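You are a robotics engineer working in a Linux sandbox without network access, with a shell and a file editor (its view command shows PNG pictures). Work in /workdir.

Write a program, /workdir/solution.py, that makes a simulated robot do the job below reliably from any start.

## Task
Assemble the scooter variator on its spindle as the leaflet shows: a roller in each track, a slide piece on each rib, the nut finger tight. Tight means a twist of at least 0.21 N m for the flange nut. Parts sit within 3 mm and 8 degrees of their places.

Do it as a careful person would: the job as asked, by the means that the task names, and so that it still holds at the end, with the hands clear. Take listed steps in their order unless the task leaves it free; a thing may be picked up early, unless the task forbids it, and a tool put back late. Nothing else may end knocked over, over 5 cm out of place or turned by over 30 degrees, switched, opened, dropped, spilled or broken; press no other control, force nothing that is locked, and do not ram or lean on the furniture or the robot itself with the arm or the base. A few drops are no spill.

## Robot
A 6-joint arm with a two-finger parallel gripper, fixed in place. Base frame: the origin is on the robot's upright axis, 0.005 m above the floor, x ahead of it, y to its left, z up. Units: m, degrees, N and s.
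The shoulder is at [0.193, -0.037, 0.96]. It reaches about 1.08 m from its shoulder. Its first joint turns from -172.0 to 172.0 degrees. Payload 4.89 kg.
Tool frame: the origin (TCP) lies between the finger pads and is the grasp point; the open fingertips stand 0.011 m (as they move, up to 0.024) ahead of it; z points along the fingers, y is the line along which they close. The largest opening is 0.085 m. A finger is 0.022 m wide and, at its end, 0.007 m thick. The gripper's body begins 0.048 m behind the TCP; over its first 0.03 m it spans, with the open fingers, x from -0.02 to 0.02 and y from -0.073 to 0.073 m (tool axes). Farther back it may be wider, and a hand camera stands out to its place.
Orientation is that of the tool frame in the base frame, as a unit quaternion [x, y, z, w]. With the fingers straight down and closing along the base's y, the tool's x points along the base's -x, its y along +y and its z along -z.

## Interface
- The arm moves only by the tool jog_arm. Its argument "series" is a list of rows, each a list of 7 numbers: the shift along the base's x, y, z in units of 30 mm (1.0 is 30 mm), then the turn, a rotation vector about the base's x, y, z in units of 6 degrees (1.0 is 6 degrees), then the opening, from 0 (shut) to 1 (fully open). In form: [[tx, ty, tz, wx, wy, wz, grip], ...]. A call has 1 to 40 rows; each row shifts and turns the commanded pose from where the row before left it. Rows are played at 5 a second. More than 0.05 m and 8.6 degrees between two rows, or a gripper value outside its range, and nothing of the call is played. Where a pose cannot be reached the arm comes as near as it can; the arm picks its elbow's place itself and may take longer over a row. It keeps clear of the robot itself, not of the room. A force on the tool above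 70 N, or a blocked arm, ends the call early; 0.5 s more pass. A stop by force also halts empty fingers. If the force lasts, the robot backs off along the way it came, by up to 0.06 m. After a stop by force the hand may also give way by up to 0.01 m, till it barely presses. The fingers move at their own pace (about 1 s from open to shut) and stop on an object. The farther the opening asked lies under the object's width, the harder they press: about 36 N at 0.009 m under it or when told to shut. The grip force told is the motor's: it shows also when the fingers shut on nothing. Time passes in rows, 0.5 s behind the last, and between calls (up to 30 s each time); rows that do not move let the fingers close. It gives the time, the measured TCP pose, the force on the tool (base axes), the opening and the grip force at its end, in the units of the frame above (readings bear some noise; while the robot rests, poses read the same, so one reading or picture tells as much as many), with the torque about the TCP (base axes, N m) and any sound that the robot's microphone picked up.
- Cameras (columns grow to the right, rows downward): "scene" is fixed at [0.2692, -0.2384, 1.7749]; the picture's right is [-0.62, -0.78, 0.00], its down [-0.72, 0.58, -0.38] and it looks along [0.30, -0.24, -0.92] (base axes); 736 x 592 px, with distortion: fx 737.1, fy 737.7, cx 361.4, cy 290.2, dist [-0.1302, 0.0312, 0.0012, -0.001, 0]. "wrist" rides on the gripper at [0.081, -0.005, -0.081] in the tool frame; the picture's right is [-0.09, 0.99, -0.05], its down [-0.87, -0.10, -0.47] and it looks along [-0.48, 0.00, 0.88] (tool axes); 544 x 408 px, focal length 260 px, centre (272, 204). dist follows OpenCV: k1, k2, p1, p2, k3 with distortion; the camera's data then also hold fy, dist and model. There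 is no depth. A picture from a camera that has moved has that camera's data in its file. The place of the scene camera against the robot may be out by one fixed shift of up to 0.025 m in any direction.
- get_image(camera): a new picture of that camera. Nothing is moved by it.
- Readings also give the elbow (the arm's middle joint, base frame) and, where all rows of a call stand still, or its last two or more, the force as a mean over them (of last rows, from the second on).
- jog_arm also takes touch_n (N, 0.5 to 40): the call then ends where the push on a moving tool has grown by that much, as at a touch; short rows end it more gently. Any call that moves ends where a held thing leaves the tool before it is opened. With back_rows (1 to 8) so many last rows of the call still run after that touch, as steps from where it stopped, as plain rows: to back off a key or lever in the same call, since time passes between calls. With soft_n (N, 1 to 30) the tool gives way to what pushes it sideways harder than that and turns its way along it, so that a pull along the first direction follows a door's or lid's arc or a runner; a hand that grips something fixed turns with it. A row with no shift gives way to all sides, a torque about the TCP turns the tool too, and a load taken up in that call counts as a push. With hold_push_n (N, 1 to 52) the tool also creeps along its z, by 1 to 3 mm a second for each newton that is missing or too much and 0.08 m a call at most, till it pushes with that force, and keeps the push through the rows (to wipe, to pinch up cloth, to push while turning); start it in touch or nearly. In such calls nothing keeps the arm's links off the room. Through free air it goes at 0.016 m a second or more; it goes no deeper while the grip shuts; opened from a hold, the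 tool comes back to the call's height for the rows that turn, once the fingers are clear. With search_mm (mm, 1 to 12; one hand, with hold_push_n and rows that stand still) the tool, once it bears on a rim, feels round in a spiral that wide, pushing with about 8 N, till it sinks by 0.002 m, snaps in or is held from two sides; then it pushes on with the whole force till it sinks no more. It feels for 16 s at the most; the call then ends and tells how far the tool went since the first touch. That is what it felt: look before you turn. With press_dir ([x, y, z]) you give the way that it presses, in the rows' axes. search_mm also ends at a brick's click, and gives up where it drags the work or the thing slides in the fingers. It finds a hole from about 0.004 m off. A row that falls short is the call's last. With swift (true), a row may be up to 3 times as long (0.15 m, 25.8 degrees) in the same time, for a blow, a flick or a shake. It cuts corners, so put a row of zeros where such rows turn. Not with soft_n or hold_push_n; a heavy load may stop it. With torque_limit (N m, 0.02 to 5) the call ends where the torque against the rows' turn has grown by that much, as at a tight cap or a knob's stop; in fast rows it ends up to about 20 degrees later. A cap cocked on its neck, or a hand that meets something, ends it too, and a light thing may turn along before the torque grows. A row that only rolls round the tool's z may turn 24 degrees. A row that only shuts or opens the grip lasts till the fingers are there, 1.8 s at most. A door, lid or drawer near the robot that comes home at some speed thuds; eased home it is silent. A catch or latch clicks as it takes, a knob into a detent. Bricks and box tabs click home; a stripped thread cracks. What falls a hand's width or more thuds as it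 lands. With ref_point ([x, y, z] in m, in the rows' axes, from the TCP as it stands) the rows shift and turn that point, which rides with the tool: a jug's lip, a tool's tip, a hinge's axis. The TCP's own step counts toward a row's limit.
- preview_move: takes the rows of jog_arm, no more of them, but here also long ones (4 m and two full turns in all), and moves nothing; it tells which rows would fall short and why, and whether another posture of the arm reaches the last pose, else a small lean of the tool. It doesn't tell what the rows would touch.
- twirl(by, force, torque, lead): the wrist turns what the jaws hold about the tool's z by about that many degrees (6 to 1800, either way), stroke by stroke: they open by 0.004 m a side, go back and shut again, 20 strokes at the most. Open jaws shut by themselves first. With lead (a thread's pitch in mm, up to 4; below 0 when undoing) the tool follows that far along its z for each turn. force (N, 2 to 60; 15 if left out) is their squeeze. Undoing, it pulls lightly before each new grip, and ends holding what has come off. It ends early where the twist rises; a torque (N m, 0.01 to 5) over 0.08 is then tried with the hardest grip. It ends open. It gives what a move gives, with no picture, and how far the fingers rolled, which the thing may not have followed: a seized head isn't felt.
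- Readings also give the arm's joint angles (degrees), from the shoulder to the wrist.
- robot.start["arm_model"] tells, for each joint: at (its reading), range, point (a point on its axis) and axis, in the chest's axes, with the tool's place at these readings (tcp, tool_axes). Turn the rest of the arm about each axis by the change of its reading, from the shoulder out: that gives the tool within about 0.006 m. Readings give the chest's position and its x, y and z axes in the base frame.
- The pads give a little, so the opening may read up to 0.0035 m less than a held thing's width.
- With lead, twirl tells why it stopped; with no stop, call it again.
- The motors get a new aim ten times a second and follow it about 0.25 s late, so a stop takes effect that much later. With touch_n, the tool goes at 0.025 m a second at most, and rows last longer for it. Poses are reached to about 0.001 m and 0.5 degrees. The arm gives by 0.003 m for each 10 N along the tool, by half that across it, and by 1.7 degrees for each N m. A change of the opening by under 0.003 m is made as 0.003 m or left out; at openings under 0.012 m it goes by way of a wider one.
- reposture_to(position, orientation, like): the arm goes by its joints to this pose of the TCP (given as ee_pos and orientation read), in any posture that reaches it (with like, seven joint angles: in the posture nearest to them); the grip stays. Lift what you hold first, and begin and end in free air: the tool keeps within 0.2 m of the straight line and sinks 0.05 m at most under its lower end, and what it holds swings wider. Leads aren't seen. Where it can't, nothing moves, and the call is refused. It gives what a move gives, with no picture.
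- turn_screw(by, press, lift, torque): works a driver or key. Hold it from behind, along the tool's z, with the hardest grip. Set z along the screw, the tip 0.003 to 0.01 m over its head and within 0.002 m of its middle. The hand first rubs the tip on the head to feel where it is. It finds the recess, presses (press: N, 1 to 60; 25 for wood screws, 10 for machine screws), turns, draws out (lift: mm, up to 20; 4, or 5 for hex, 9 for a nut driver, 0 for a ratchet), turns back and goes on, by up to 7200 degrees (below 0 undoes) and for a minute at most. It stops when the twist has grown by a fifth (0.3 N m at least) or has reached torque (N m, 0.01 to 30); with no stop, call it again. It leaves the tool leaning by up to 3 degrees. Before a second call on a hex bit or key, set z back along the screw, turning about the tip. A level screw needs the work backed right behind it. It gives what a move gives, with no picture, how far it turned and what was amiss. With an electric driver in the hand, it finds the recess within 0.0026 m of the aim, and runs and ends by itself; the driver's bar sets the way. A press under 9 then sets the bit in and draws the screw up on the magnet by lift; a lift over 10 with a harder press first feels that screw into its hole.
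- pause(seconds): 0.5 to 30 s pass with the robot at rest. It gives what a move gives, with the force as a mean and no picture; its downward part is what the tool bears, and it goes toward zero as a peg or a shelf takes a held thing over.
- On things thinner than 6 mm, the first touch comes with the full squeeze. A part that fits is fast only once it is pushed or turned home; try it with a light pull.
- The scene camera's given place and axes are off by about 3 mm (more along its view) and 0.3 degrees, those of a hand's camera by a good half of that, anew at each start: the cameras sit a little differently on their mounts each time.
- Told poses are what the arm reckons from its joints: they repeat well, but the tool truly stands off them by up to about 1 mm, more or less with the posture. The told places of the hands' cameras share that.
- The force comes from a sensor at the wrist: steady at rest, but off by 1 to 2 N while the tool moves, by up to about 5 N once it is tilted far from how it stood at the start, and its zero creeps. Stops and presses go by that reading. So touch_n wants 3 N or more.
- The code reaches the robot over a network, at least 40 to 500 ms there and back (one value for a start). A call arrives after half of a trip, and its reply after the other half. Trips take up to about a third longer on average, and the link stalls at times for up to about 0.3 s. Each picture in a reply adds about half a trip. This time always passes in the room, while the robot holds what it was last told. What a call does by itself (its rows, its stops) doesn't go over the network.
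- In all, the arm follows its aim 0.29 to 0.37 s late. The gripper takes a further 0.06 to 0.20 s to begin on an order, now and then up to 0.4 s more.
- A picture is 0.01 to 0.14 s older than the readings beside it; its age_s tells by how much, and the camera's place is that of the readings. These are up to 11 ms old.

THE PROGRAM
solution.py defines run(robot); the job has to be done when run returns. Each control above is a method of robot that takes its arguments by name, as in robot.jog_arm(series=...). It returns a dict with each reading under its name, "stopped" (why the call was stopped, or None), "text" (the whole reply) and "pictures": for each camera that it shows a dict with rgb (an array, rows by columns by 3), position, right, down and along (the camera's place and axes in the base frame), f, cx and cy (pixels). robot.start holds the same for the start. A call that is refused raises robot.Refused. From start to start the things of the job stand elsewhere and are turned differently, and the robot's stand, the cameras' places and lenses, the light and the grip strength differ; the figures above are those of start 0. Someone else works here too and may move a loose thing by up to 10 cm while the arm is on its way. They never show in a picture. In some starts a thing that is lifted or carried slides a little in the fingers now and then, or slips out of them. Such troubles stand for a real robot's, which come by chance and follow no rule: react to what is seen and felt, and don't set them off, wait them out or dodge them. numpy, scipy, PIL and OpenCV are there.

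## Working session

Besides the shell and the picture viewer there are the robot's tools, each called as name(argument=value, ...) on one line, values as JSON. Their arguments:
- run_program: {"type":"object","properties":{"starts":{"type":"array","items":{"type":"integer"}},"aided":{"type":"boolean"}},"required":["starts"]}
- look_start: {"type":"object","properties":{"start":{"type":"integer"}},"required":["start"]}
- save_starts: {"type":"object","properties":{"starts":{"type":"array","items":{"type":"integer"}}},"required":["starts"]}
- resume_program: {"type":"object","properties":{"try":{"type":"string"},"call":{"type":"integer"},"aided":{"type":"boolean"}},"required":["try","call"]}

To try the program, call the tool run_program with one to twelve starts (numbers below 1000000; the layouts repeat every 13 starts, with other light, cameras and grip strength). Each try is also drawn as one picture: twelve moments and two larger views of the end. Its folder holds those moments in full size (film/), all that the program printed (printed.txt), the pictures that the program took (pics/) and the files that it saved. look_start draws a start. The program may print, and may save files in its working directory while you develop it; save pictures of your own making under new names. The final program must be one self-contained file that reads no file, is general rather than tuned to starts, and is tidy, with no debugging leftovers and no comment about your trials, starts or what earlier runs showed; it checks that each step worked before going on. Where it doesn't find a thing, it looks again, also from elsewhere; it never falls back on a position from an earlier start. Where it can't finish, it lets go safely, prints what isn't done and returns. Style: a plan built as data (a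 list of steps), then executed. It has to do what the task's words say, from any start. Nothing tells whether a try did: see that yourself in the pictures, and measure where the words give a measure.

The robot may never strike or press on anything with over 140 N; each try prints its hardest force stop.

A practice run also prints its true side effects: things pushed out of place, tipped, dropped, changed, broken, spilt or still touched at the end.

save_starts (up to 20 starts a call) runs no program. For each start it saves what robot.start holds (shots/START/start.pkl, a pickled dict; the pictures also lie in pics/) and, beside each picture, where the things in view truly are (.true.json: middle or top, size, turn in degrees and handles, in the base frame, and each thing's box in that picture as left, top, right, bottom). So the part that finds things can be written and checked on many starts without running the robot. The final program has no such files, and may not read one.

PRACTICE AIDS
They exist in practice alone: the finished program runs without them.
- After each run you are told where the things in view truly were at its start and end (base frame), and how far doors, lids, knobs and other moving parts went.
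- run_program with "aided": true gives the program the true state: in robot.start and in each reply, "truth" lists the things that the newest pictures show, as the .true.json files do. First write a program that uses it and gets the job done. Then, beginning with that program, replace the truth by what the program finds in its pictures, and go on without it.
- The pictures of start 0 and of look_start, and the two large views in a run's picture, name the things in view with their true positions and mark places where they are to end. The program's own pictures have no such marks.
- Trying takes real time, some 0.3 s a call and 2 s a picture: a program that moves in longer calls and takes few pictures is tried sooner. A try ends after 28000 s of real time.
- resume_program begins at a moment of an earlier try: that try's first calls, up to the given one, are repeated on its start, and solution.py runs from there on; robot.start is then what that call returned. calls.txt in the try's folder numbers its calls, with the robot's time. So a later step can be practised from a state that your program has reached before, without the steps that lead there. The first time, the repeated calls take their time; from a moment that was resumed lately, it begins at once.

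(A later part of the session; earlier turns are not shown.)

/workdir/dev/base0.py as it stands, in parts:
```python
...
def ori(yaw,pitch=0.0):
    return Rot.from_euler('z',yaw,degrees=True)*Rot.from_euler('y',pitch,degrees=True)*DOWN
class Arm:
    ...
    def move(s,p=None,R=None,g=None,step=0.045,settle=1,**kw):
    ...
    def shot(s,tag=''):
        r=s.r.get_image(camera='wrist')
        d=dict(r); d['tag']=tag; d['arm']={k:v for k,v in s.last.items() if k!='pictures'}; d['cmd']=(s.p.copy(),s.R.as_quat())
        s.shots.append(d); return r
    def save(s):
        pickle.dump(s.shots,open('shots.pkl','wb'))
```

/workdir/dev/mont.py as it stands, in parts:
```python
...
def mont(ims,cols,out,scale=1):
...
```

View /workdir/v/a.png

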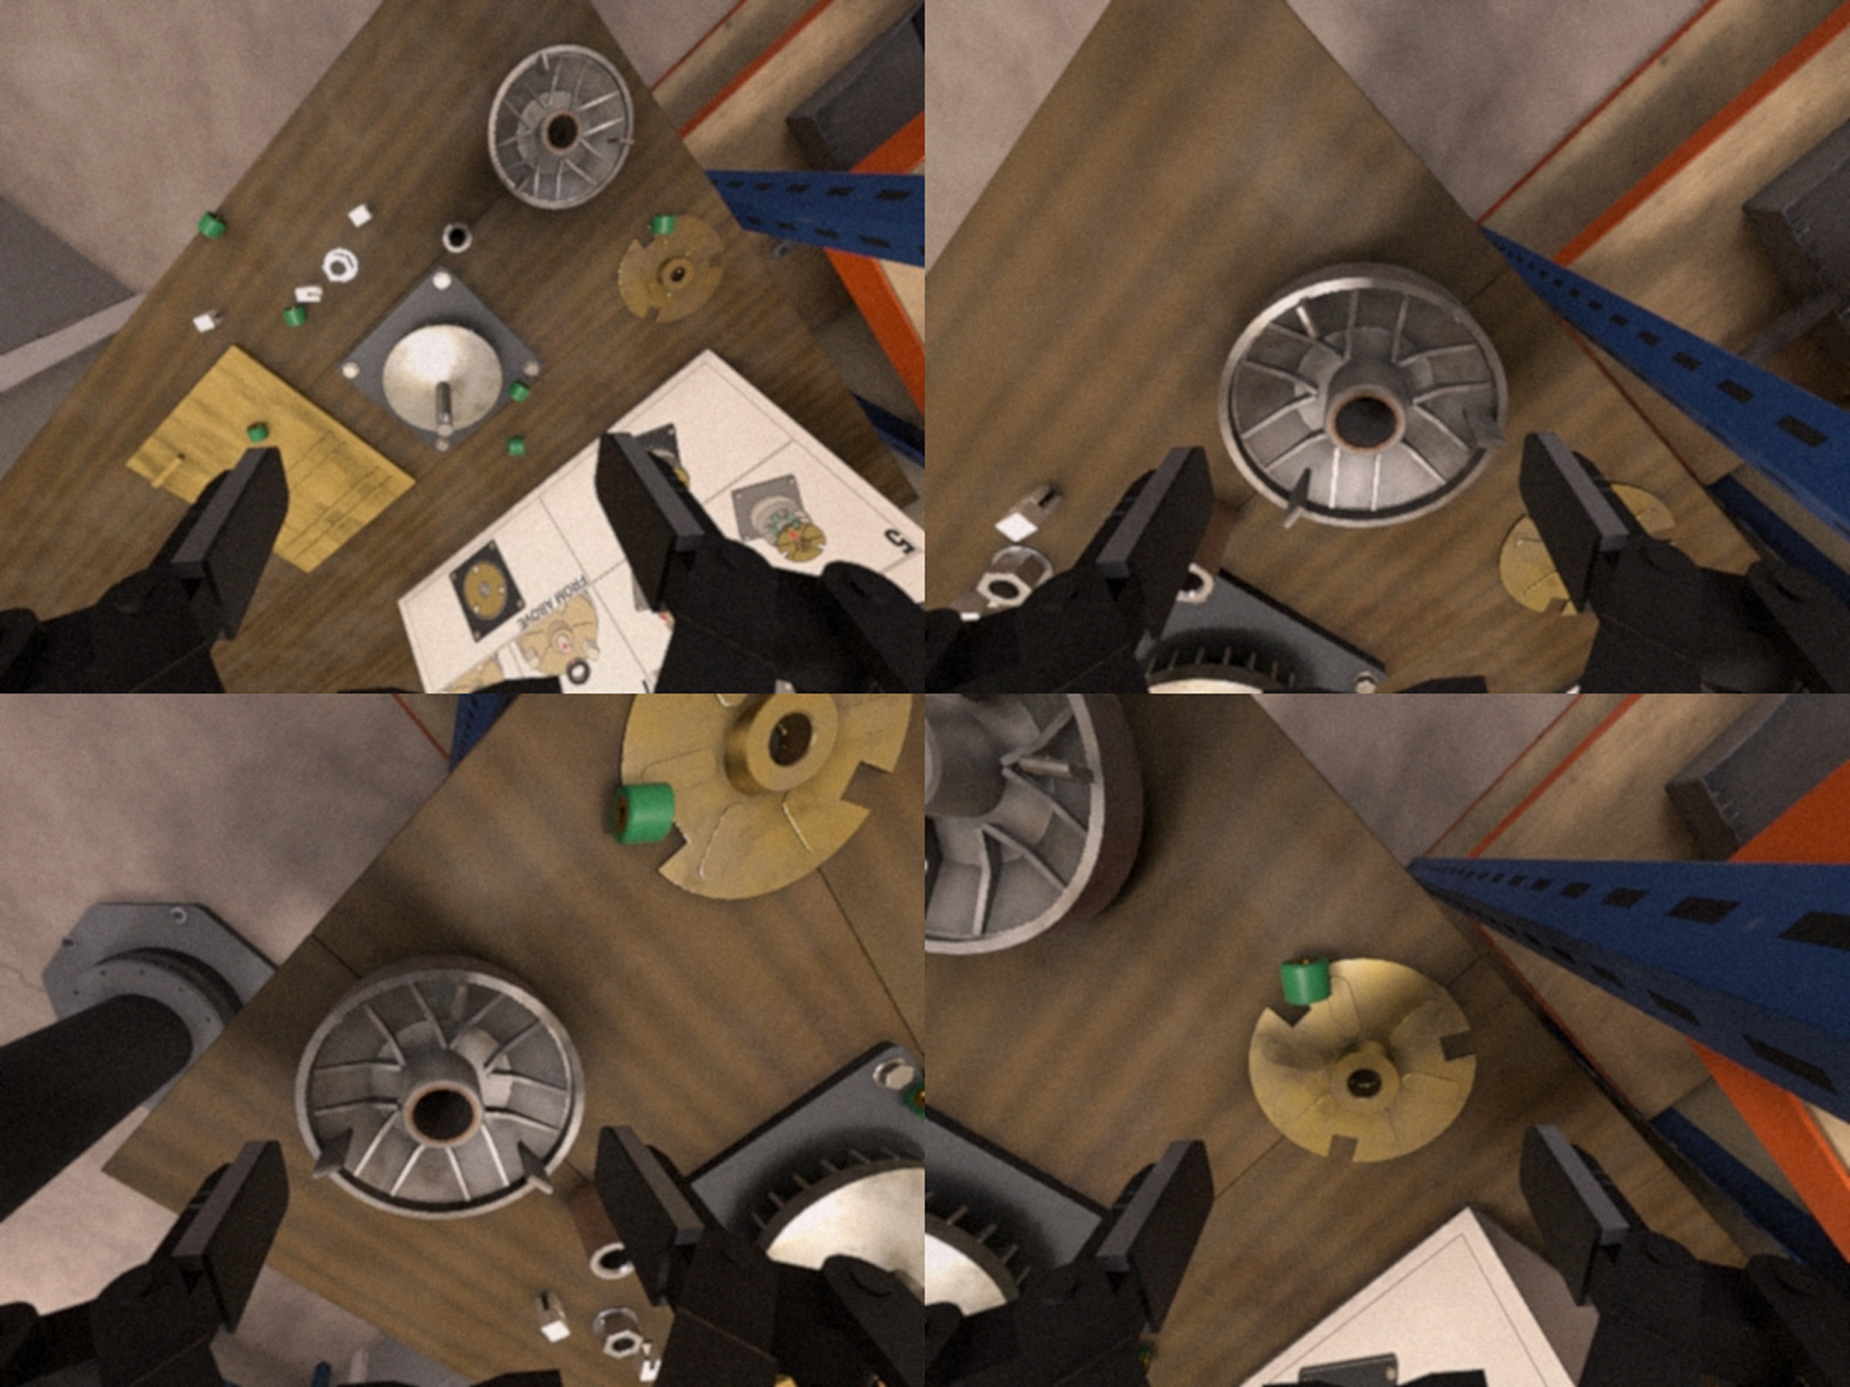

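View /workdir/v/b.png

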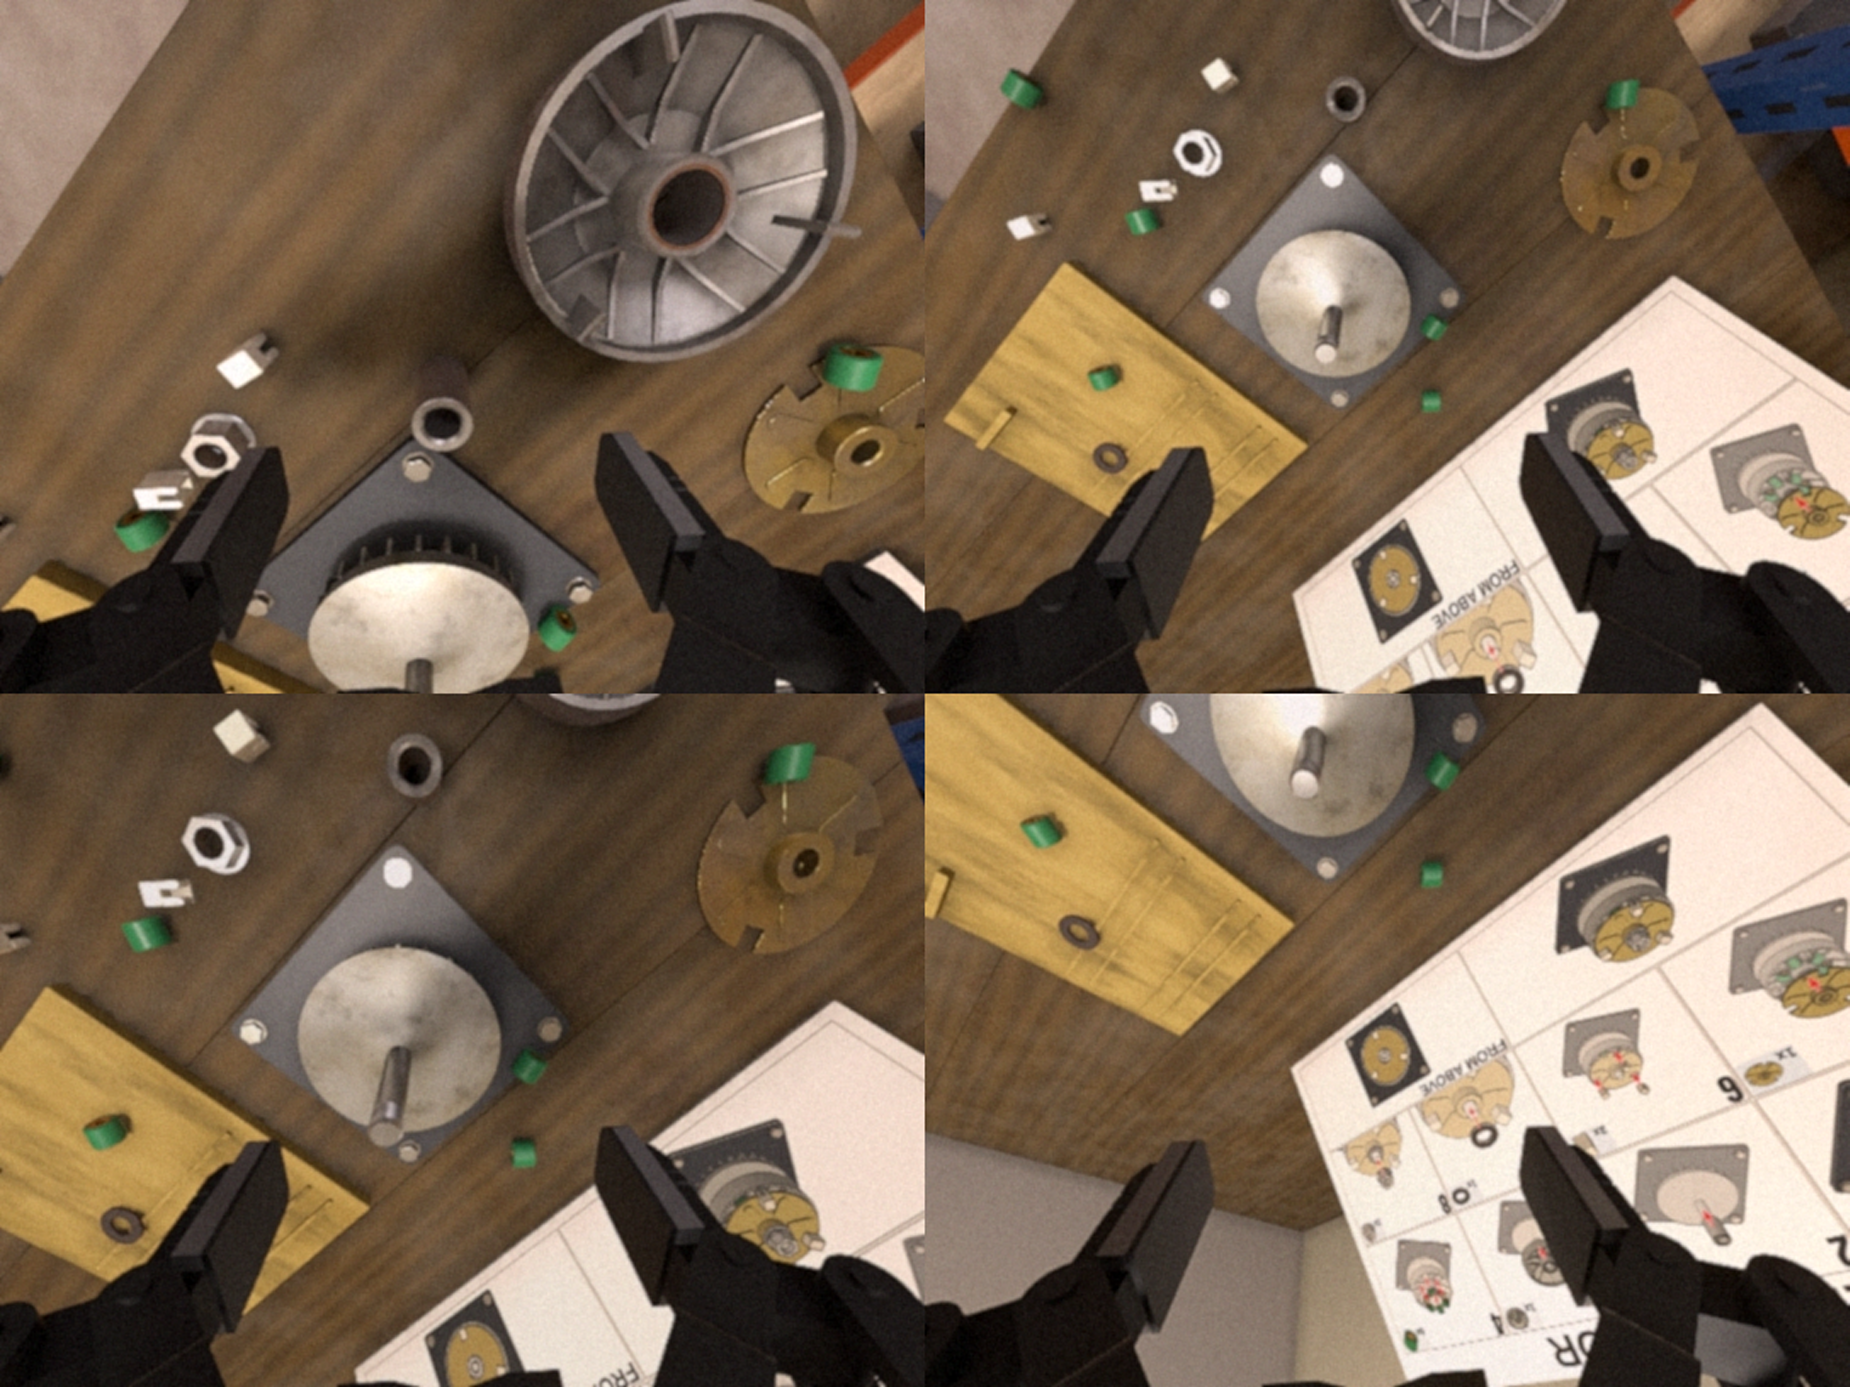

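```bash
cd /workdir; python3 - <<'E'
import cv2,glob
from dev.mont import mont
F=sorted(glob.glob('runs/003_start9/pics/*wrist.png'))
ims=[cv2.imread(f)[165:275,200:320] for f in F[4:14]]
ims+=[cv2.imread(F[2])[165:275,200:320],cv2.imread(F[15])[180:290,170:290]]
mont(ims,4,'v/a.png',3.6)
E
```

```text
(no output)
```

View /workdir/v/a.png

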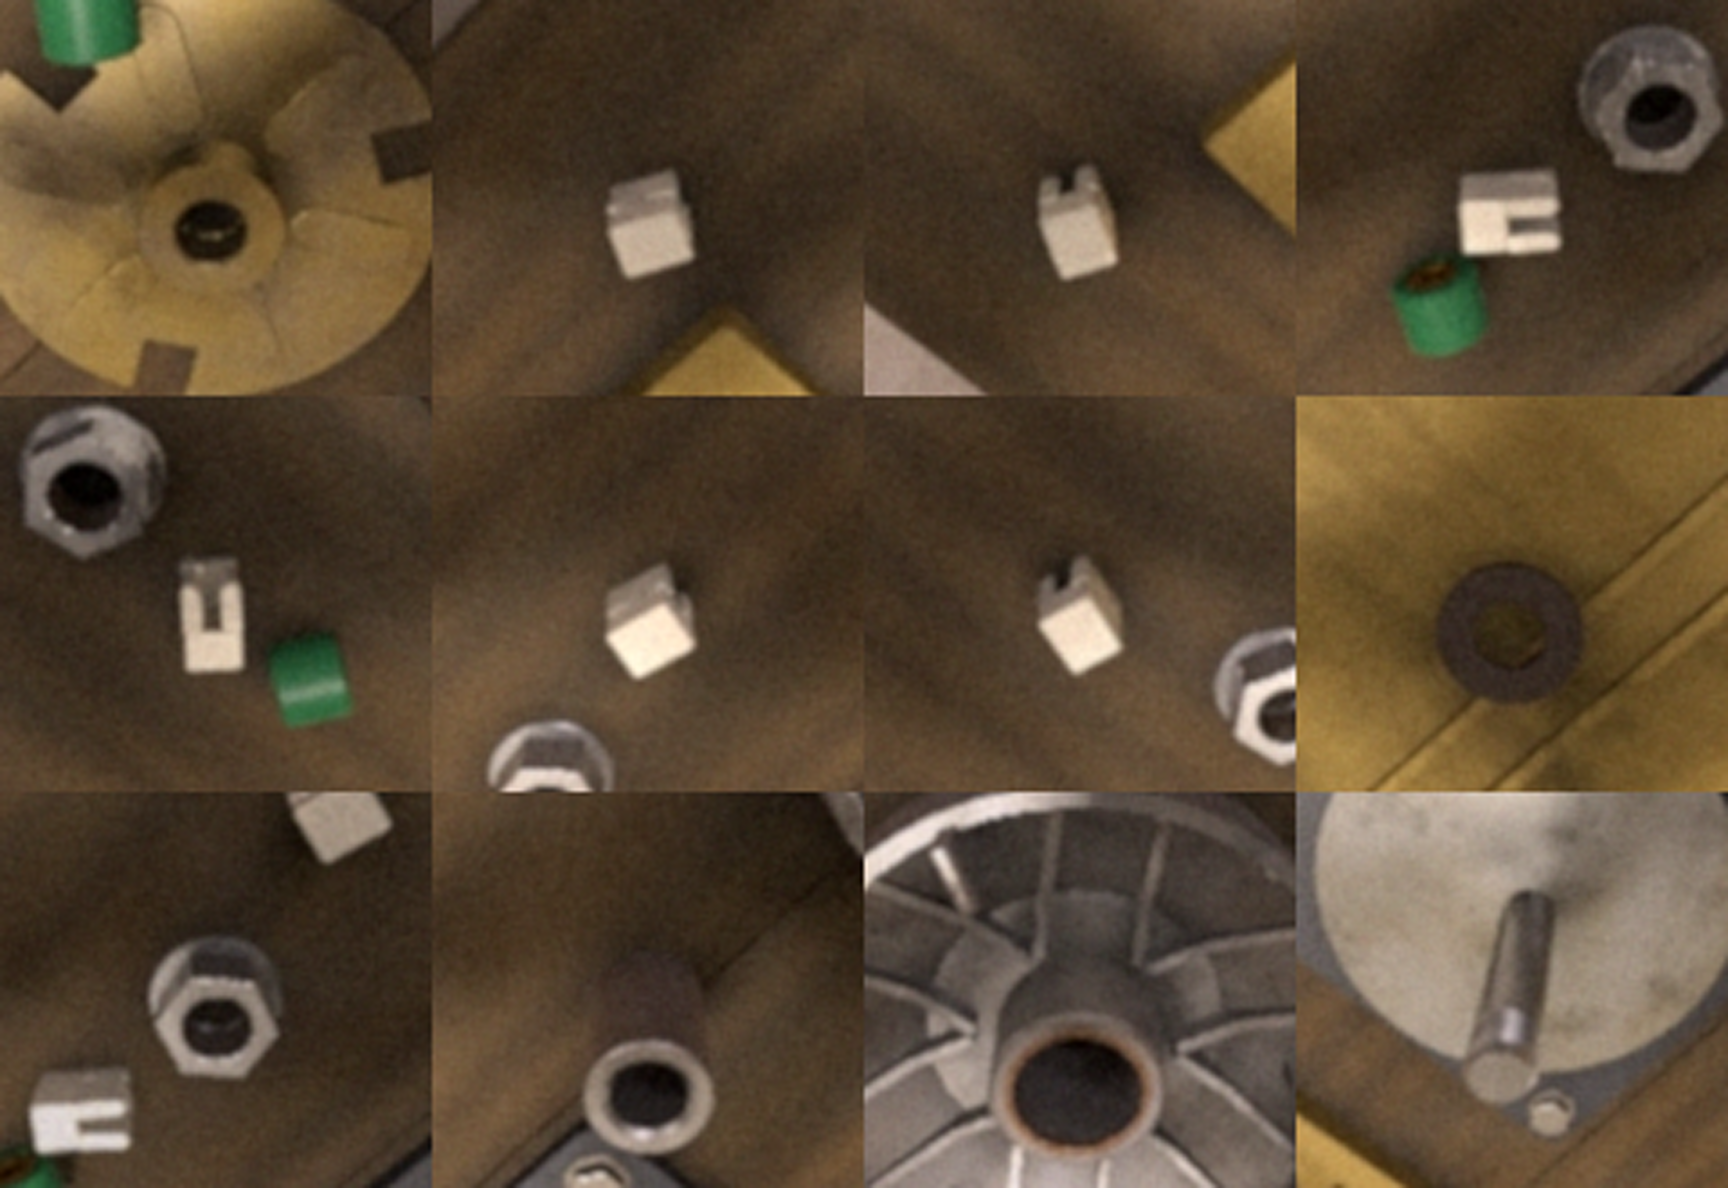

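View /workdir/runs/003_start9/film.png

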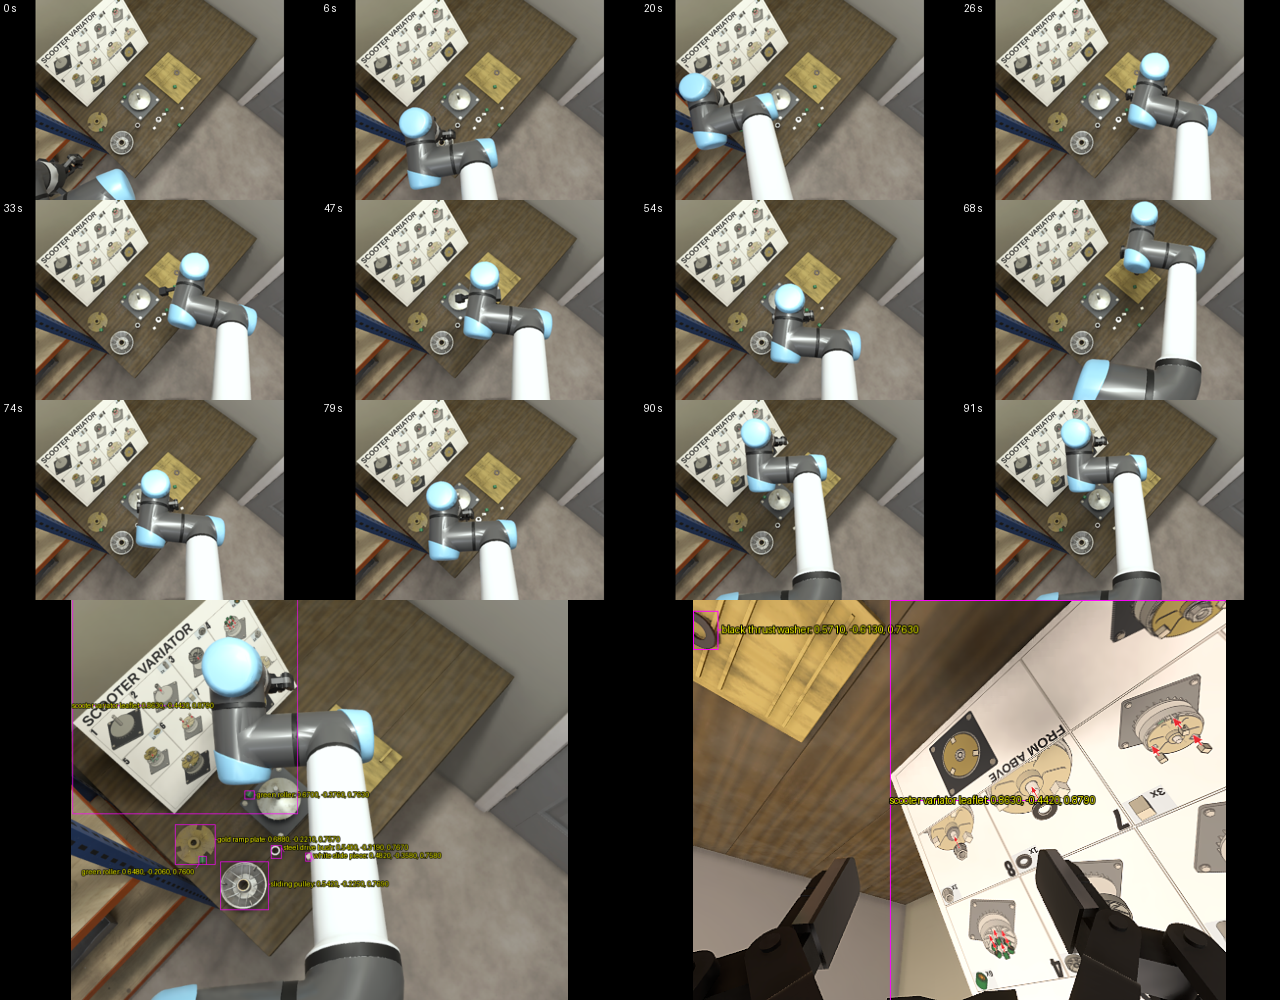

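```bash
cd /workdir; python3 - <<'E'
import cv2,os,pickle,numpy as np
from scipy.spatial.transform import Rotation as Rot
for s in sorted(int(s) for s in os.listdir('shots')):
    d=pickle.load(open(f'shots/{s}/start.pkl','rb'));p=d['pictures']['wrist']
    g=cv2.cvtColor(p['rgb'],cv2.COLOR_RGB2GRAY).astype(np.float32)
    n=np.median(np.abs(g-cv2.GaussianBlur(g,(0,0),1.5)))*1.48
    def gm(sg):
        b=cv2.GaussianBlur(g,(0,0),sg); return np.hypot(cv2.Sobel(b,-1,1,0),cv2.Sobel(b,-1,0,1))
    a,b=gm(.6),gm(2); m=b>np.percentile(b,99.5)
    R=Rot.from_quat(d['orientation']).as_matrix()
    print(s,s%13,p['f'],'noise %.1f sharp %.2f mean %.0f'%(n,np.percentile(a[m]/b[m],90),g.mean()),(R.T@(p['position']-d['ee_pos'])*1000).round(),(R.T@p['along']).round(2),(R.T@p['right']).round(2),p.get('dist',''),p['cx'])
E
```

```text
0 0 260.5 noise 1.8 sharp 2.28 mean 102 [ 80.  -4. -81.] [-0.48 -0.    0.88] [-0.09  0.99 -0.05]  272.0
1 1 230.2 noise 1.9 sharp 2.41 mean 133 [ 81.   5. -82.] [-0.4   0.01  0.92] [-0.03  1.   -0.03]  272.0
2 2 246.1 noise 2.6 sharp 2.32 mean 97 [ 83.   0. -86.] [-0.4   0.05  0.91] [-0.    1.   -0.06]  272.0
3 3 275.4 noise 1.5 sharp 2.51 mean 99 [ 77.   6. -81.] [-0.36  0.01  0.93] [-0.02  1.   -0.02]  272.0
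4 4 248.9 noise 2.8 sharp 2.59 mean 115 [ 76.   1. -82.] [-0.39 -0.05  0.92] [0.02 1.   0.06]  272.0
5 5 260.4 noise 2.6 sharp 2.57 mean 107 [ 74.   6. -82.] [-0.37 -0.07  0.93] [0.03 1.   0.09]  272.0
6 6 263.7 noise 2.6 sharp 2.45 mean 90 [ 79.   5. -82.] [-0.36 -0.07  0.93] [0.02 1.   0.08]  272.0
7 7 223.6 noise 1.2 sharp 1.76 mean 112 [ 73.  -2. -85.] [-0.41 -0.04  0.91] [0.03 1.   0.06]  272.0
8 8 257.6 noise 2.4 sharp 2.00 mean 100 [ 74.   5. -82.] [-0.48  0.05  0.87] [-0.04  1.   -0.07]  272.0
9 9 253.9 noise 2.7 sharp 1.95 mean 93 [ 75.   2. -84.] [-0.39  0.05  0.92] [-0.01  1.   -0.06]  272.0
10 10 243.8 noise 2.2 sharp 2.43 mean 68 [ 78.   1. -83.] [-0.39 -0.03  0.92] [0.04 1.   0.05]  272.0
11 11 267.4 noise 1.2 sharp 1.98 mean 102 [ 74.   2. -81.] [-0.4   0.05  0.92] [-0.05  1.   -0.08]  272.0
12 12 258.6 noise 1.8 sharp 2.54 mean 108 [ 80.   1. -85.] [-0.4  -0.06  0.91] [0.01 1.   0.06]  272.0
13 0 248.2 noise 1.8 sharp 2.45 mean 108 [ 81.   0. -80.] [-0.42  0.06  0.91] [ 0.06  1.   -0.04]  272.0
14 1 269.0 noise 2.3 sharp 2.44 mean 133 [ 82.  -3. -85.] [-0.38  0.07  0.92] [ 0.03  1.   -0.06]  272.0
15 2 234.1 noise 2.2 sharp 2.15 mean 97 [ 80.   6. -85.] [-0.35 -0.01  0.94] [-0.09  1.   -0.02]  272.0
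16 3 220.0 noise 1.6 sharp 2.19 mean 112 [ 75.   4. -85.] [-0.37  0.01  0.93] [-0.05  1.   -0.03]  272.0
17 4 223.0 noise 1.3 sharp 2.16 mean 91 [ 76.  -1. -83.] [-0.46 -0.01  0.89] [0.   1.   0.01]  272.0
18 5 271.1 noise 2.8 sharp 2.25 mean 101 [ 82.   1. -82.] [-0.39 -0.06  0.92] [-0.12  0.99  0.01]  272.0
19 6 221.8 noise 1.9 sharp 2.27 mean 89 [ 79.   6. -87.] [-0.41 -0.05  0.91] [-0.11  0.99  0.  ]  272.0
20 7 242.5 noise 1.2 sharp 2.07 mean 88 [ 77.   4. -85.] [-0.42  0.05  0.91] [-0.06  0.99 -0.08]  272.0
21 8 253.1 noise 2.3 sharp 2.24 mean 98 [ 81.   5. -86.] [-0.48 -0.05  0.88] [0.06 0.99 0.09]  272.0
22 9 227.7 noise 1.4 sharp 2.14 mean 93 [ 73.   2. -85.] [-0.45 -0.01  0.89] [-0.08  1.   -0.03]  272.0
23 10 263.7 noise 2.7 sharp 2.37 mean 110 [ 76.   6. -81.] [-0.5   0.03  0.87] [-0.03  1.   -0.05]  272.0
24 11 260.7 noise 1.3 sharp 2.10 mean 93 [ 73.  -1. -80.] [-0.49 -0.03  0.87] [0.05 1.   0.06]  272.0
25 12 258.2 noise 1.9 sharp 2.50 mean 96 [ 74.  -3. -83.] [-0.4  -0.05  0.92] [-0.02  1.    0.04]  272.0
1300 0 219.5 noise 2.3 sharp 2.18 mean 93 [ 73.   6. -80.] [-0.35  0.04  0.93] [ 0.    1.   -0.05]  272.0
1301 1 259.9 noise 1.7 sharp 2.46 mean 112 [ 80.  -4. -86.] [-0.39 -0.06  0.92] [-0.08  1.    0.03]  272.0
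1302 2 266.3 noise 2.2 sharp 1.86 mean 98 [ 76.   3. -86.] [-0.39  0.01  0.92] [-0.08  1.   -0.05]  272.0
1303 3 230.1 noise 1.8 sharp 2.18 mean 94 [ 82.   0. -84.] [-0.49  0.03  0.87] [-0.07  0.99 -0.08]  272.0
1304 4 240.2 noise 1.4 sharp 2.02 mean 119 [ 73.   1. -84.] [-0.37 -0.07  0.93] [-0.02  1.    0.06]  272.0
1305 5 241.3 noise 1.5 sharp 2.21 mean 105 [ 74.  -3. -87.] [-0.47 -0.03  0.88] [-0.02  1.    0.02]  272.0
1306 6 220.2 noise 1.5 sharp 2.42 mean 83 [ 74.  -3. -86.] [-0.38 -0.03  0.93] [0.01 1.   0.04]  272.0
1307 7 267.2 noise 1.3 sharp 2.46 mean 90 [ 83.   1. -86.] [-0.45  0.01  0.89] [-0.01  1.   -0.02]  272.0
1308 8 273.3 noise 1.5 sharp 2.18 mean 94 [ 84.   7. -87.] [-0.44  0.06  0.9 ] [-0.02  1.   -0.08]  272.0
1309 9 253.8 noise 2.1 sharp 2.51 mean 100 [ 71.   1. -81.] [-0.43 -0.05  0.9 ] [-0.04  1.    0.04]  272.0
1310 10 237.8 noise 2.4 sharp 2.19 mean 94 [ 76.   5. -85.] [-0.41  0.03  0.91] [0.08 1.   0.  ]  272.0
1311 11 255.9 noise 2.9 sharp 2.35 mean 99 [ 76.   7. -84.] [-0.39  0.01  0.92] [-0.05  1.   -0.03]  272.0
1312 12 250.5 noise 1.6 sharp 1.97 mean 102 [ 76.   0. -85.] [-0.41  0.02  0.91] [ 0.05  1.   -0.  ]  272.0
130009 9 268.8 noise 2.0 sharp 2.43 mean 111 [ 80.  -1. -81.] [-0.39  0.02  0.92] [-0.05  1.   -0.05]  272.0
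```

```bash
cd /workdir; cat > dev/cam.py <<'E'
import numpy as np,cv2,pickle,json
def proj(p,X):
    d=np.asarray(X,float)-p['position']
    z=d@p['along']; x=d@p['right']/z; y=d@p['down']/z
    if p.get('dist') is not None:
        k1,k2,p1,p2,k3=p['dist']; r2=x*x+y*y; k=1+r2*(k1+r2*(k2+r2*k3))
        x,y=x*k+2*p1*x*y+p2*(r2+2*x*x),y*k+p1*(r2+2*y*y)+2*p2*x*y
    u=np.stack([p['f']*x+p['cx'],p.get('fy',p['f'])*y+p['cy']],-1)
    u[z<0.01]=-1e4
    return u
def top(p,c,z,half,res):
    n=int(2*half/res); t=(np.arange(n)-n/2+.5)*res
    X=np.stack(np.broadcast_arrays(c[0]-t[:,None],c[1]-t[None,:],z),-1)
    u=proj(p,X).astype(np.float32)-0.5
    return cv2.remap(p['rgb'],u[...,0],u[...,1],cv2.INTER_CUBIC)[...,::-1].copy()
def start(s): return pickle.load(open(f'/workdir/shots/{s}/start.pkl','rb'))
def truth(s): return json.load(open(f'/workdir/shots/{s}/pics/000_scene.true.json'))['things']
E
python3 - <<'E'
from dev.cam import *; from dev.mont import mont
ims=[]
for s in [13,14,15,16,17,1305,6,20,8,9,10,11,12]:
    t=truth(s); c=np.mean([x['centre'] for x in t[:14]],0).round(1); z=t[0]['foot_top_z'][0]
    im=top(start(s)['pictures']['scene'],c,z,0.5,0.0022)
    n=im.shape[0]
    for k in range(11):
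        for j in range(11): cv2.circle(im,(int(k*n/10),int(j*n/10)),1,(0,255,255),-1)
    cv2.putText(im,f'{s%13} c={c[:2]}',(5,20),0,0.6,(0,0,255),2); ims.append(im)
mont(ims,4,'v/a.png')
E
```

```text
(no output)
```

View /workdir/v/a.png

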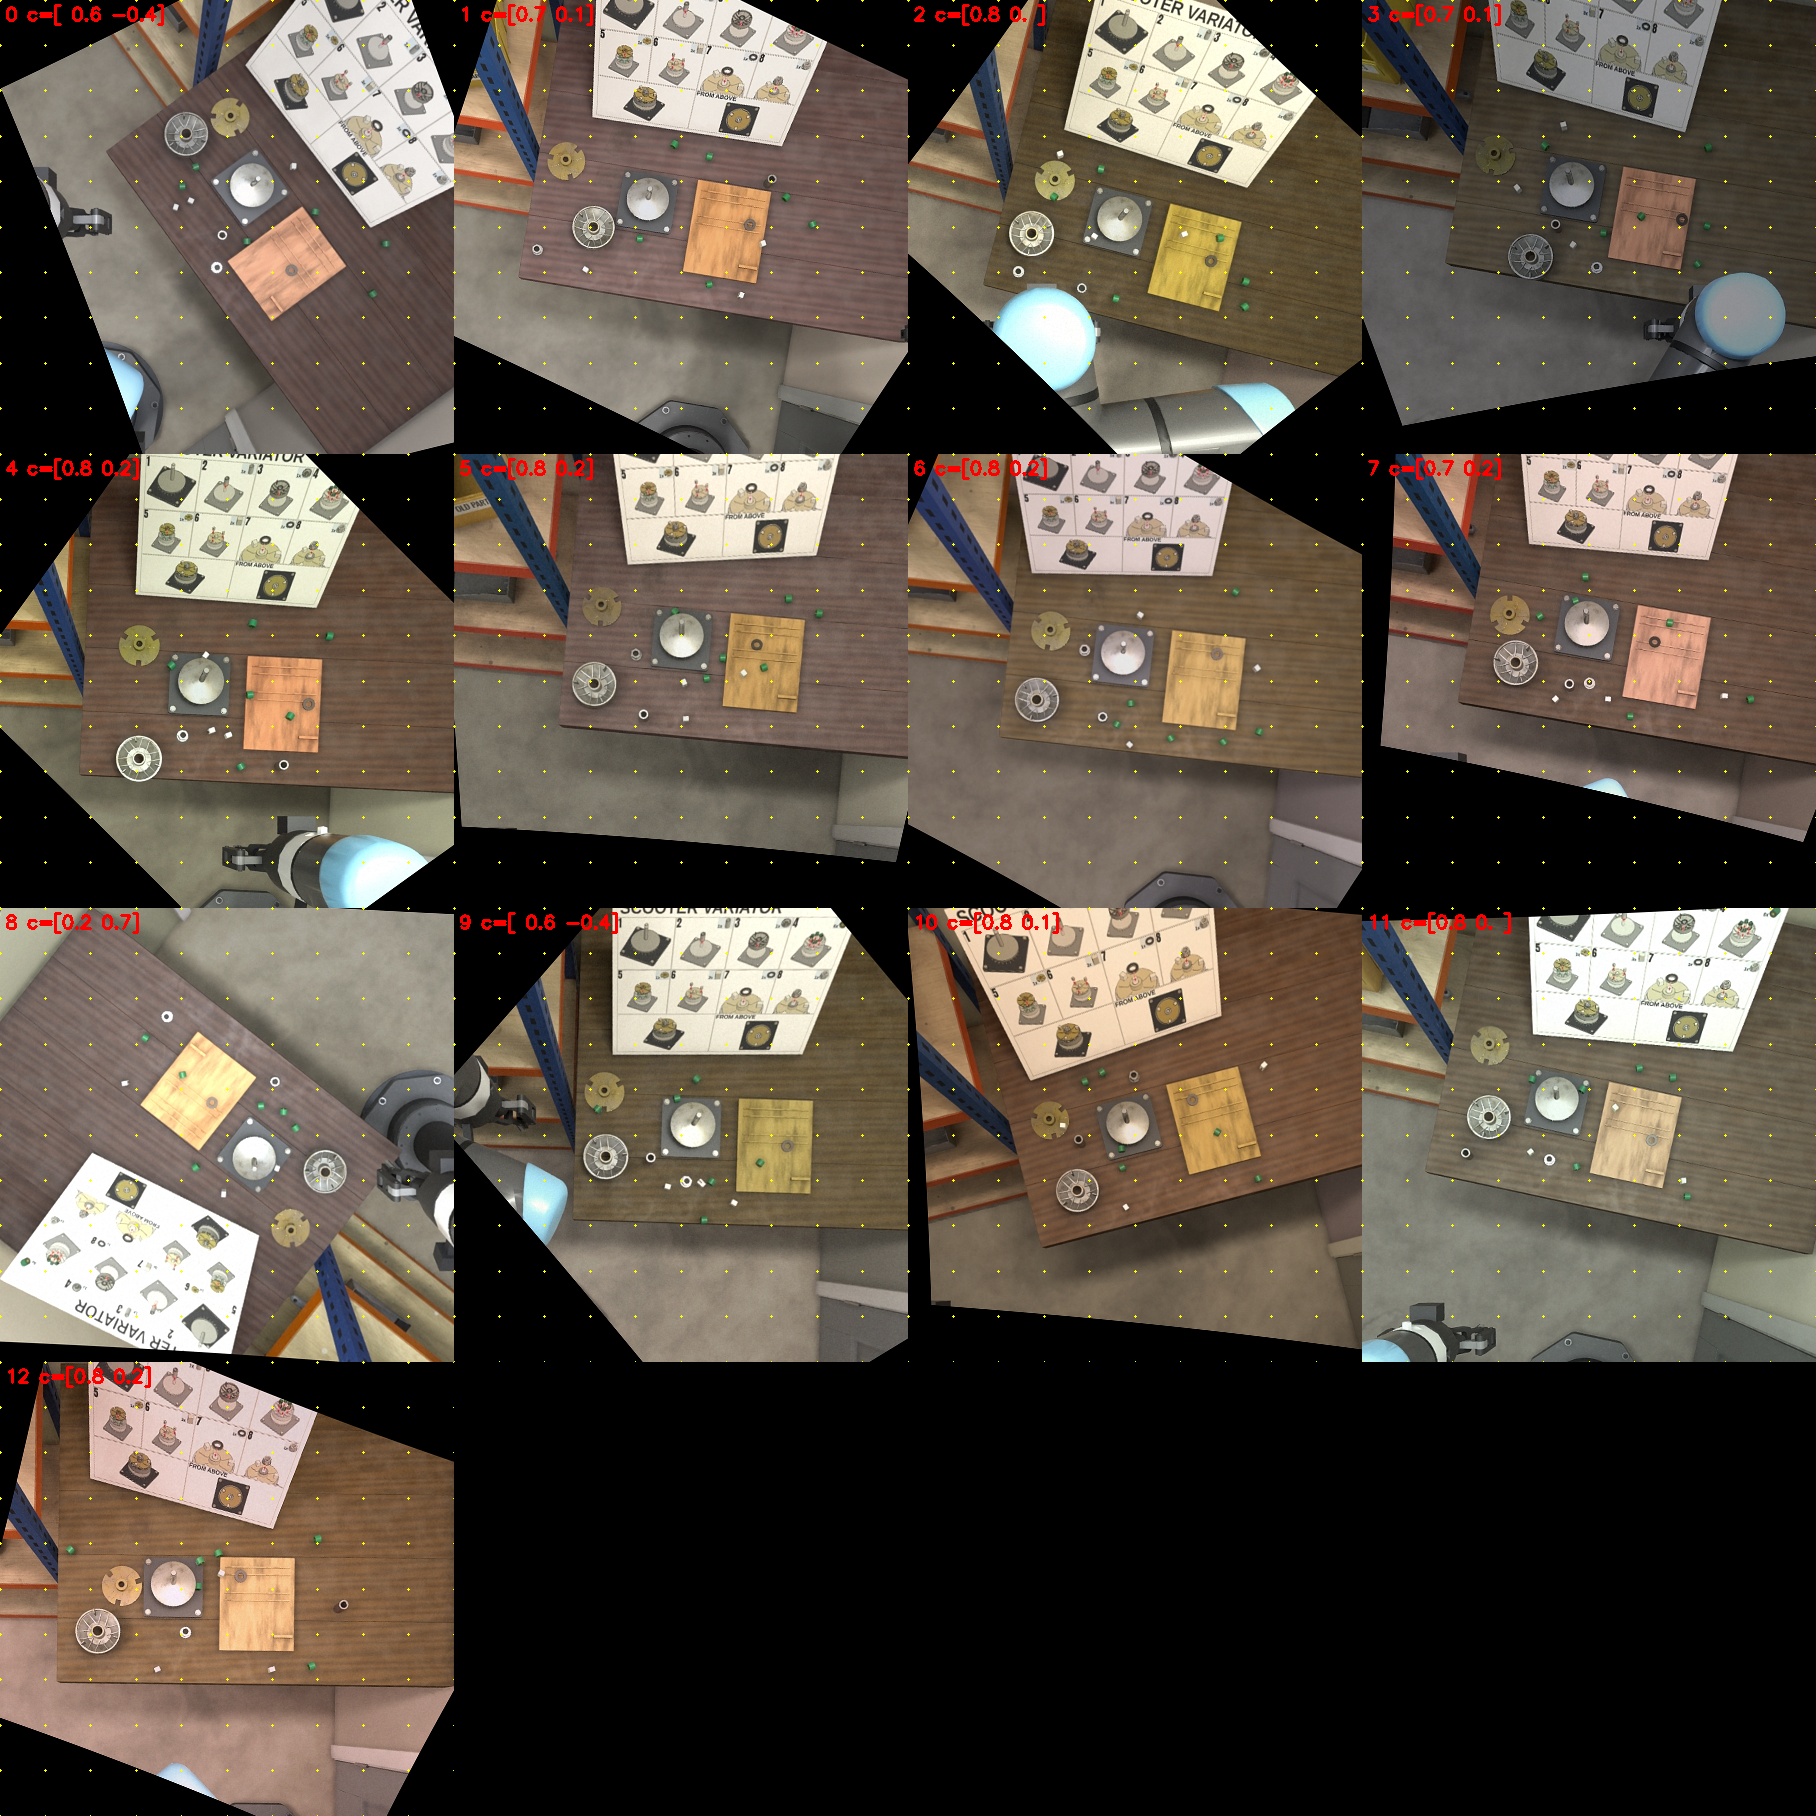

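```bash
cd /workdir; cat dev/base0.py > solution.py; cat >> solution.py <<'E'
def run(robot):
    a=Arm(robot)
    T=robot.start['truth']
    g=lambda n:[t for t in T if n in t['name']]
    zt=g('bush')[0]['foot_top_z'][0]
    C=np.array([0.077,0.006,-0.081])
    def close(c,yaw,dist,el,pitch,tag):
        R=ori(yaw,-pitch)
        u=np.array([np.cos(np.radians(yaw)),np.sin(np.radians(yaw)),0])
        cam=np.array(c)-u*dist*np.cos(np.radians(el))+[0,0,dist*np.sin(np.radians(el))]
        p=cam-R.apply(C)
        a.move([a.p[0],a.p[1],0.92]); a.move([p[0],p[1],0.92],R); a.move(p,settle=2); a.shot(tag)
        print(tag,p)
    a.move([0.62,0.1,1.0],ori(0))
    a.shot('over')
    pc=g('piece')
    c=pc[2]['centre']
    close(pc[0]['centre'],-35,0.075,45,30,'piece')
    close(pc[1]['centre'],41+90,0.075,45,30,'piece')
    close(pc[1]['centre'],41,0.075,50,30,'piece')
    close(pc[2]['centre'],104-180,0.075,45,30,'piece')
    close(g('nut')[0]['centre'],-60,0.075,45,30,'nut')
    close(g('nut')[0]['centre'],-60,0.085,65,20,'nut')
    close(np.array(g('bush')[0]['centre'])+[0,0,.015],-80,0.06,50,25,'bush')
    close(np.array(g('pulley')[0]['centre'])+[0,0,.01],0,0.09,50,20,'pulley')
    close(np.array(g('pulley')[0]['centre'])+[0,0,.01],60,0.11,20,35,'pulley')
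    close(np.array(g('pulley')[0]['centre'])+[0,0,.01],0,0.15,90,-20,'pulley')
    close(np.array(g('plate')[0]['centre'])+[0,0,.01],0,0.15,90,-20,'plate')
    close(np.array(g('plate')[0]['centre']),10,0.10,35,35,'plate')
    close(np.array(g('washer')[0]['centre']),-40,0.075,45,30,'washer')
    close([0.788,0.14,zt+0.08],-10,0.09,50,25,'spindle')
    close([0.788,0.14,zt+0.03],90,0.2,12,40,'spindle')
    close([0.788,0.14,zt+0.08],-10,0.16,90,-20,'spindle')
    a.move([a.p[0],a.p[1],0.95]); a.move([0.85,0.1,0.95],ori(-10,-30)); r=a.shot('leaflet')
    L=[t for t in r['truth'] if 'leaf' in t['name']]; print(L)
    b0=np.array([0.98,0.30,zt]); b1=np.array([0.911,-0.113,zt])
    if L:
        L=L[0]; y=np.radians(L['yaw']); e=np.array([np.cos(y),np.sin(y),0]); n=np.array([-e[1],e[0],0])
        m=np.array([*L['centre'][:2],zt])-n*L['size'][1]/2
        for s,h in((-.15,.13),(-.05,.13),(.05,.13),(.15,.13),(.15,.2),(.05,.2),(.1,.07),(-.1,.07)):
            q=m+e*s+n*(h*0.70-0.06)+[0,0,h+0.02]
            a.move(q,ori(L['yaw']+90,-30),settle=2); a.shot('leaflet')
    a.save()
E
```

```text
(no output)
```

run_program(starts=[3], aided=true)

```text
start 3: the program ran to its end; ended at 147 s after 85 calls; force stops 0; side effects: none; picture: runs/004_start3/film.png
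truly, at the start (base frame, m): steel drive bush middle [0.696, 0.168, 0.761], turned -45.0 degrees; sliding pulley middle [0.629, 0.222, 0.764], turned 151.0 degrees; green roller middle [0.719, -0.013, 0.762], turned 49.0 degrees; green roller middle [0.62, -0.136, 0.752], turned -49.0 degrees; green roller middle [0.703, -0.156, 0.752], turned -19.0 degrees; green roller middle [0.872, -0.157, 0.752], turned 28.0 degrees; green roller middle [0.874, 0.196, 0.752], turned -44.0 degrees; green roller middle [0.686, 0.068, 0.752], turned 174.0 degrees; gold ramp plate middle [0.855, 0.305, 0.751], turned 137.0 degrees; white slide piece middle [0.658, 0.134, 0.752], turned -35.0 degrees; white slide piece middle [0.78, 0.254, 0.752], turned 41.0 degrees; white slide piece middle [0.917, 0.156, 0.752], turned 104.0 degrees; black thrust washer middle [0.714, -0.102, 0.757], turned -87.0 degrees; flange nut middle [0.612, 0.083, 0.75], turned -162.0 degrees
truly, at the end (base frame, m): sliding pulley middle [0.629, 0.222, 0.764], turned 151.0 degrees; green roller middle [0.62, -0.136, 0.752], turned -49.0 degrees; green roller middle [0.703, -0.156, 0.752], turned -19.0 degrees; green roller middle [0.872, -0.157, 0.752], turned 28.0 degrees; green roller middle [0.874, 0.196, 0.752], turned -44.0 degrees; green roller middle [0.686, 0.068, 0.752], turned 174.0 degrees; gold ramp plate middle [0.771, 0.33, 0.751], turned 138.0 degrees; white slide piece middle [0.658, 0.134, 0.752], turned -35.0 degrees; white slide piece middle [0.78, 0.254, 0.752], turned 41.0 degrees; white slide piece middle [0.917, 0.156, 0.752], turned 104.0 degrees; black thrust washer middle [0.714, -0.102, 0.757], turned -87.0 degrees; flange nut middle [0.612, 0.083, 0.75], turned -162.0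 degrees; scooter variator leaflet middle [1.055, 0.072, 0.878], turned -105.0 degrees; parts bin middle [1.099, 0.536, 0.864], turned -101.0 degrees
piece [0.6989164  0.09802538 0.77338495]
piece [0.74900204 0.29880459 0.77338495]
piece [0.82844527 0.28816275 0.77780528]
piece [0.92427853 0.10200604 0.77338495]
nut [0.63387932 0.0331039  0.77138495]
nut [0.63887255 0.02445537 0.77725661]
bush [0.70145652 0.10250193 0.78109334]
pulley [0.67120908 0.216      0.79316445]
pulley [0.63728026 0.22434183 0.78943629]
pulley [0.6736527  0.216      0.82154935]
plate [0.8996527  0.299      0.80854935]
plate [0.88324149 0.30388718 0.78617171]
washer [ 0.75162531 -0.14140382  0.77838495]
spindle [0.83242363 0.12607436 0.85207468]
spindle [0.794      0.0554217  0.80302738]
spindle [0.83093244 0.12633729 0.88154935]
[{'name': 'scooter variator leaflet', 'centre': [1.055, 0.072, 0.878], 'size': [0.423, 0.194, 0.267], 'yaw': -105.0, 'tilt': 0, 'foot_top_z': [0.744, 1.011]}]
```

```bash
cd /workdir; python3 - <<'E'
import cv2,glob,pickle,numpy as np
from dev.mont import mont
from dev.cam import *
S=pickle.load(open('runs/004_start3/shots.pkl','rb'))
ims=[]
for i,s in enumerate(S):
    p=s['pictures']['wrist']
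    if s['tag'] in('piece','nut','bush','washer'):
        t=min([t for t in s['truth'] if s['tag'] in t['name']],key=lambda t:np.linalg.norm(t['centre']-p['position']))
        u=proj(p,np.array([t['centre']]))[0]
        ims.append(cv2.getRectSubPix(p['rgb'],(120,120),tuple(u))[...,::-1]); print(t['name'],t['yaw'],u,np.linalg.norm(t['centre']-p['position']))
mont(ims,4,'v/a.png',3.6)
mont([s['pictures']['wrist']['rgb'][0:340,70:480,::-1] for s in S if s['tag'] in('pulley','spindle')],3,'v/b.png',1.6)
mont([s['pictures']['wrist']['rgb'][300::-1,::-1,::-1] for s in S if s['tag'] in('leaflet',)][1:],2,'v/c.png',1.4)
E
```

```text
white slide piece -35.0 [270.63079116 178.12392935] 0.07515550545369251
white slide piece 41.0 [270.36467826 171.89663535] 0.07482907189054261
white slide piece 41.0 [264.31973607 146.30636187] 0.07440981118105328
white slide piece 104.0 [266.58504897 173.89722362] 0.07636412770404703
flange nut -162.0 [265.60596083 176.61864352] 0.07588814136609222
flange nut -162.0 [265.25354677 128.06098935] 0.08518368388371095
steel drive bush -45.0 [252.97154412 123.49416156] 0.07835796066769472
black thrust washer -87.0 [445.60332163 243.06750823] 0.12667272792515358
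```

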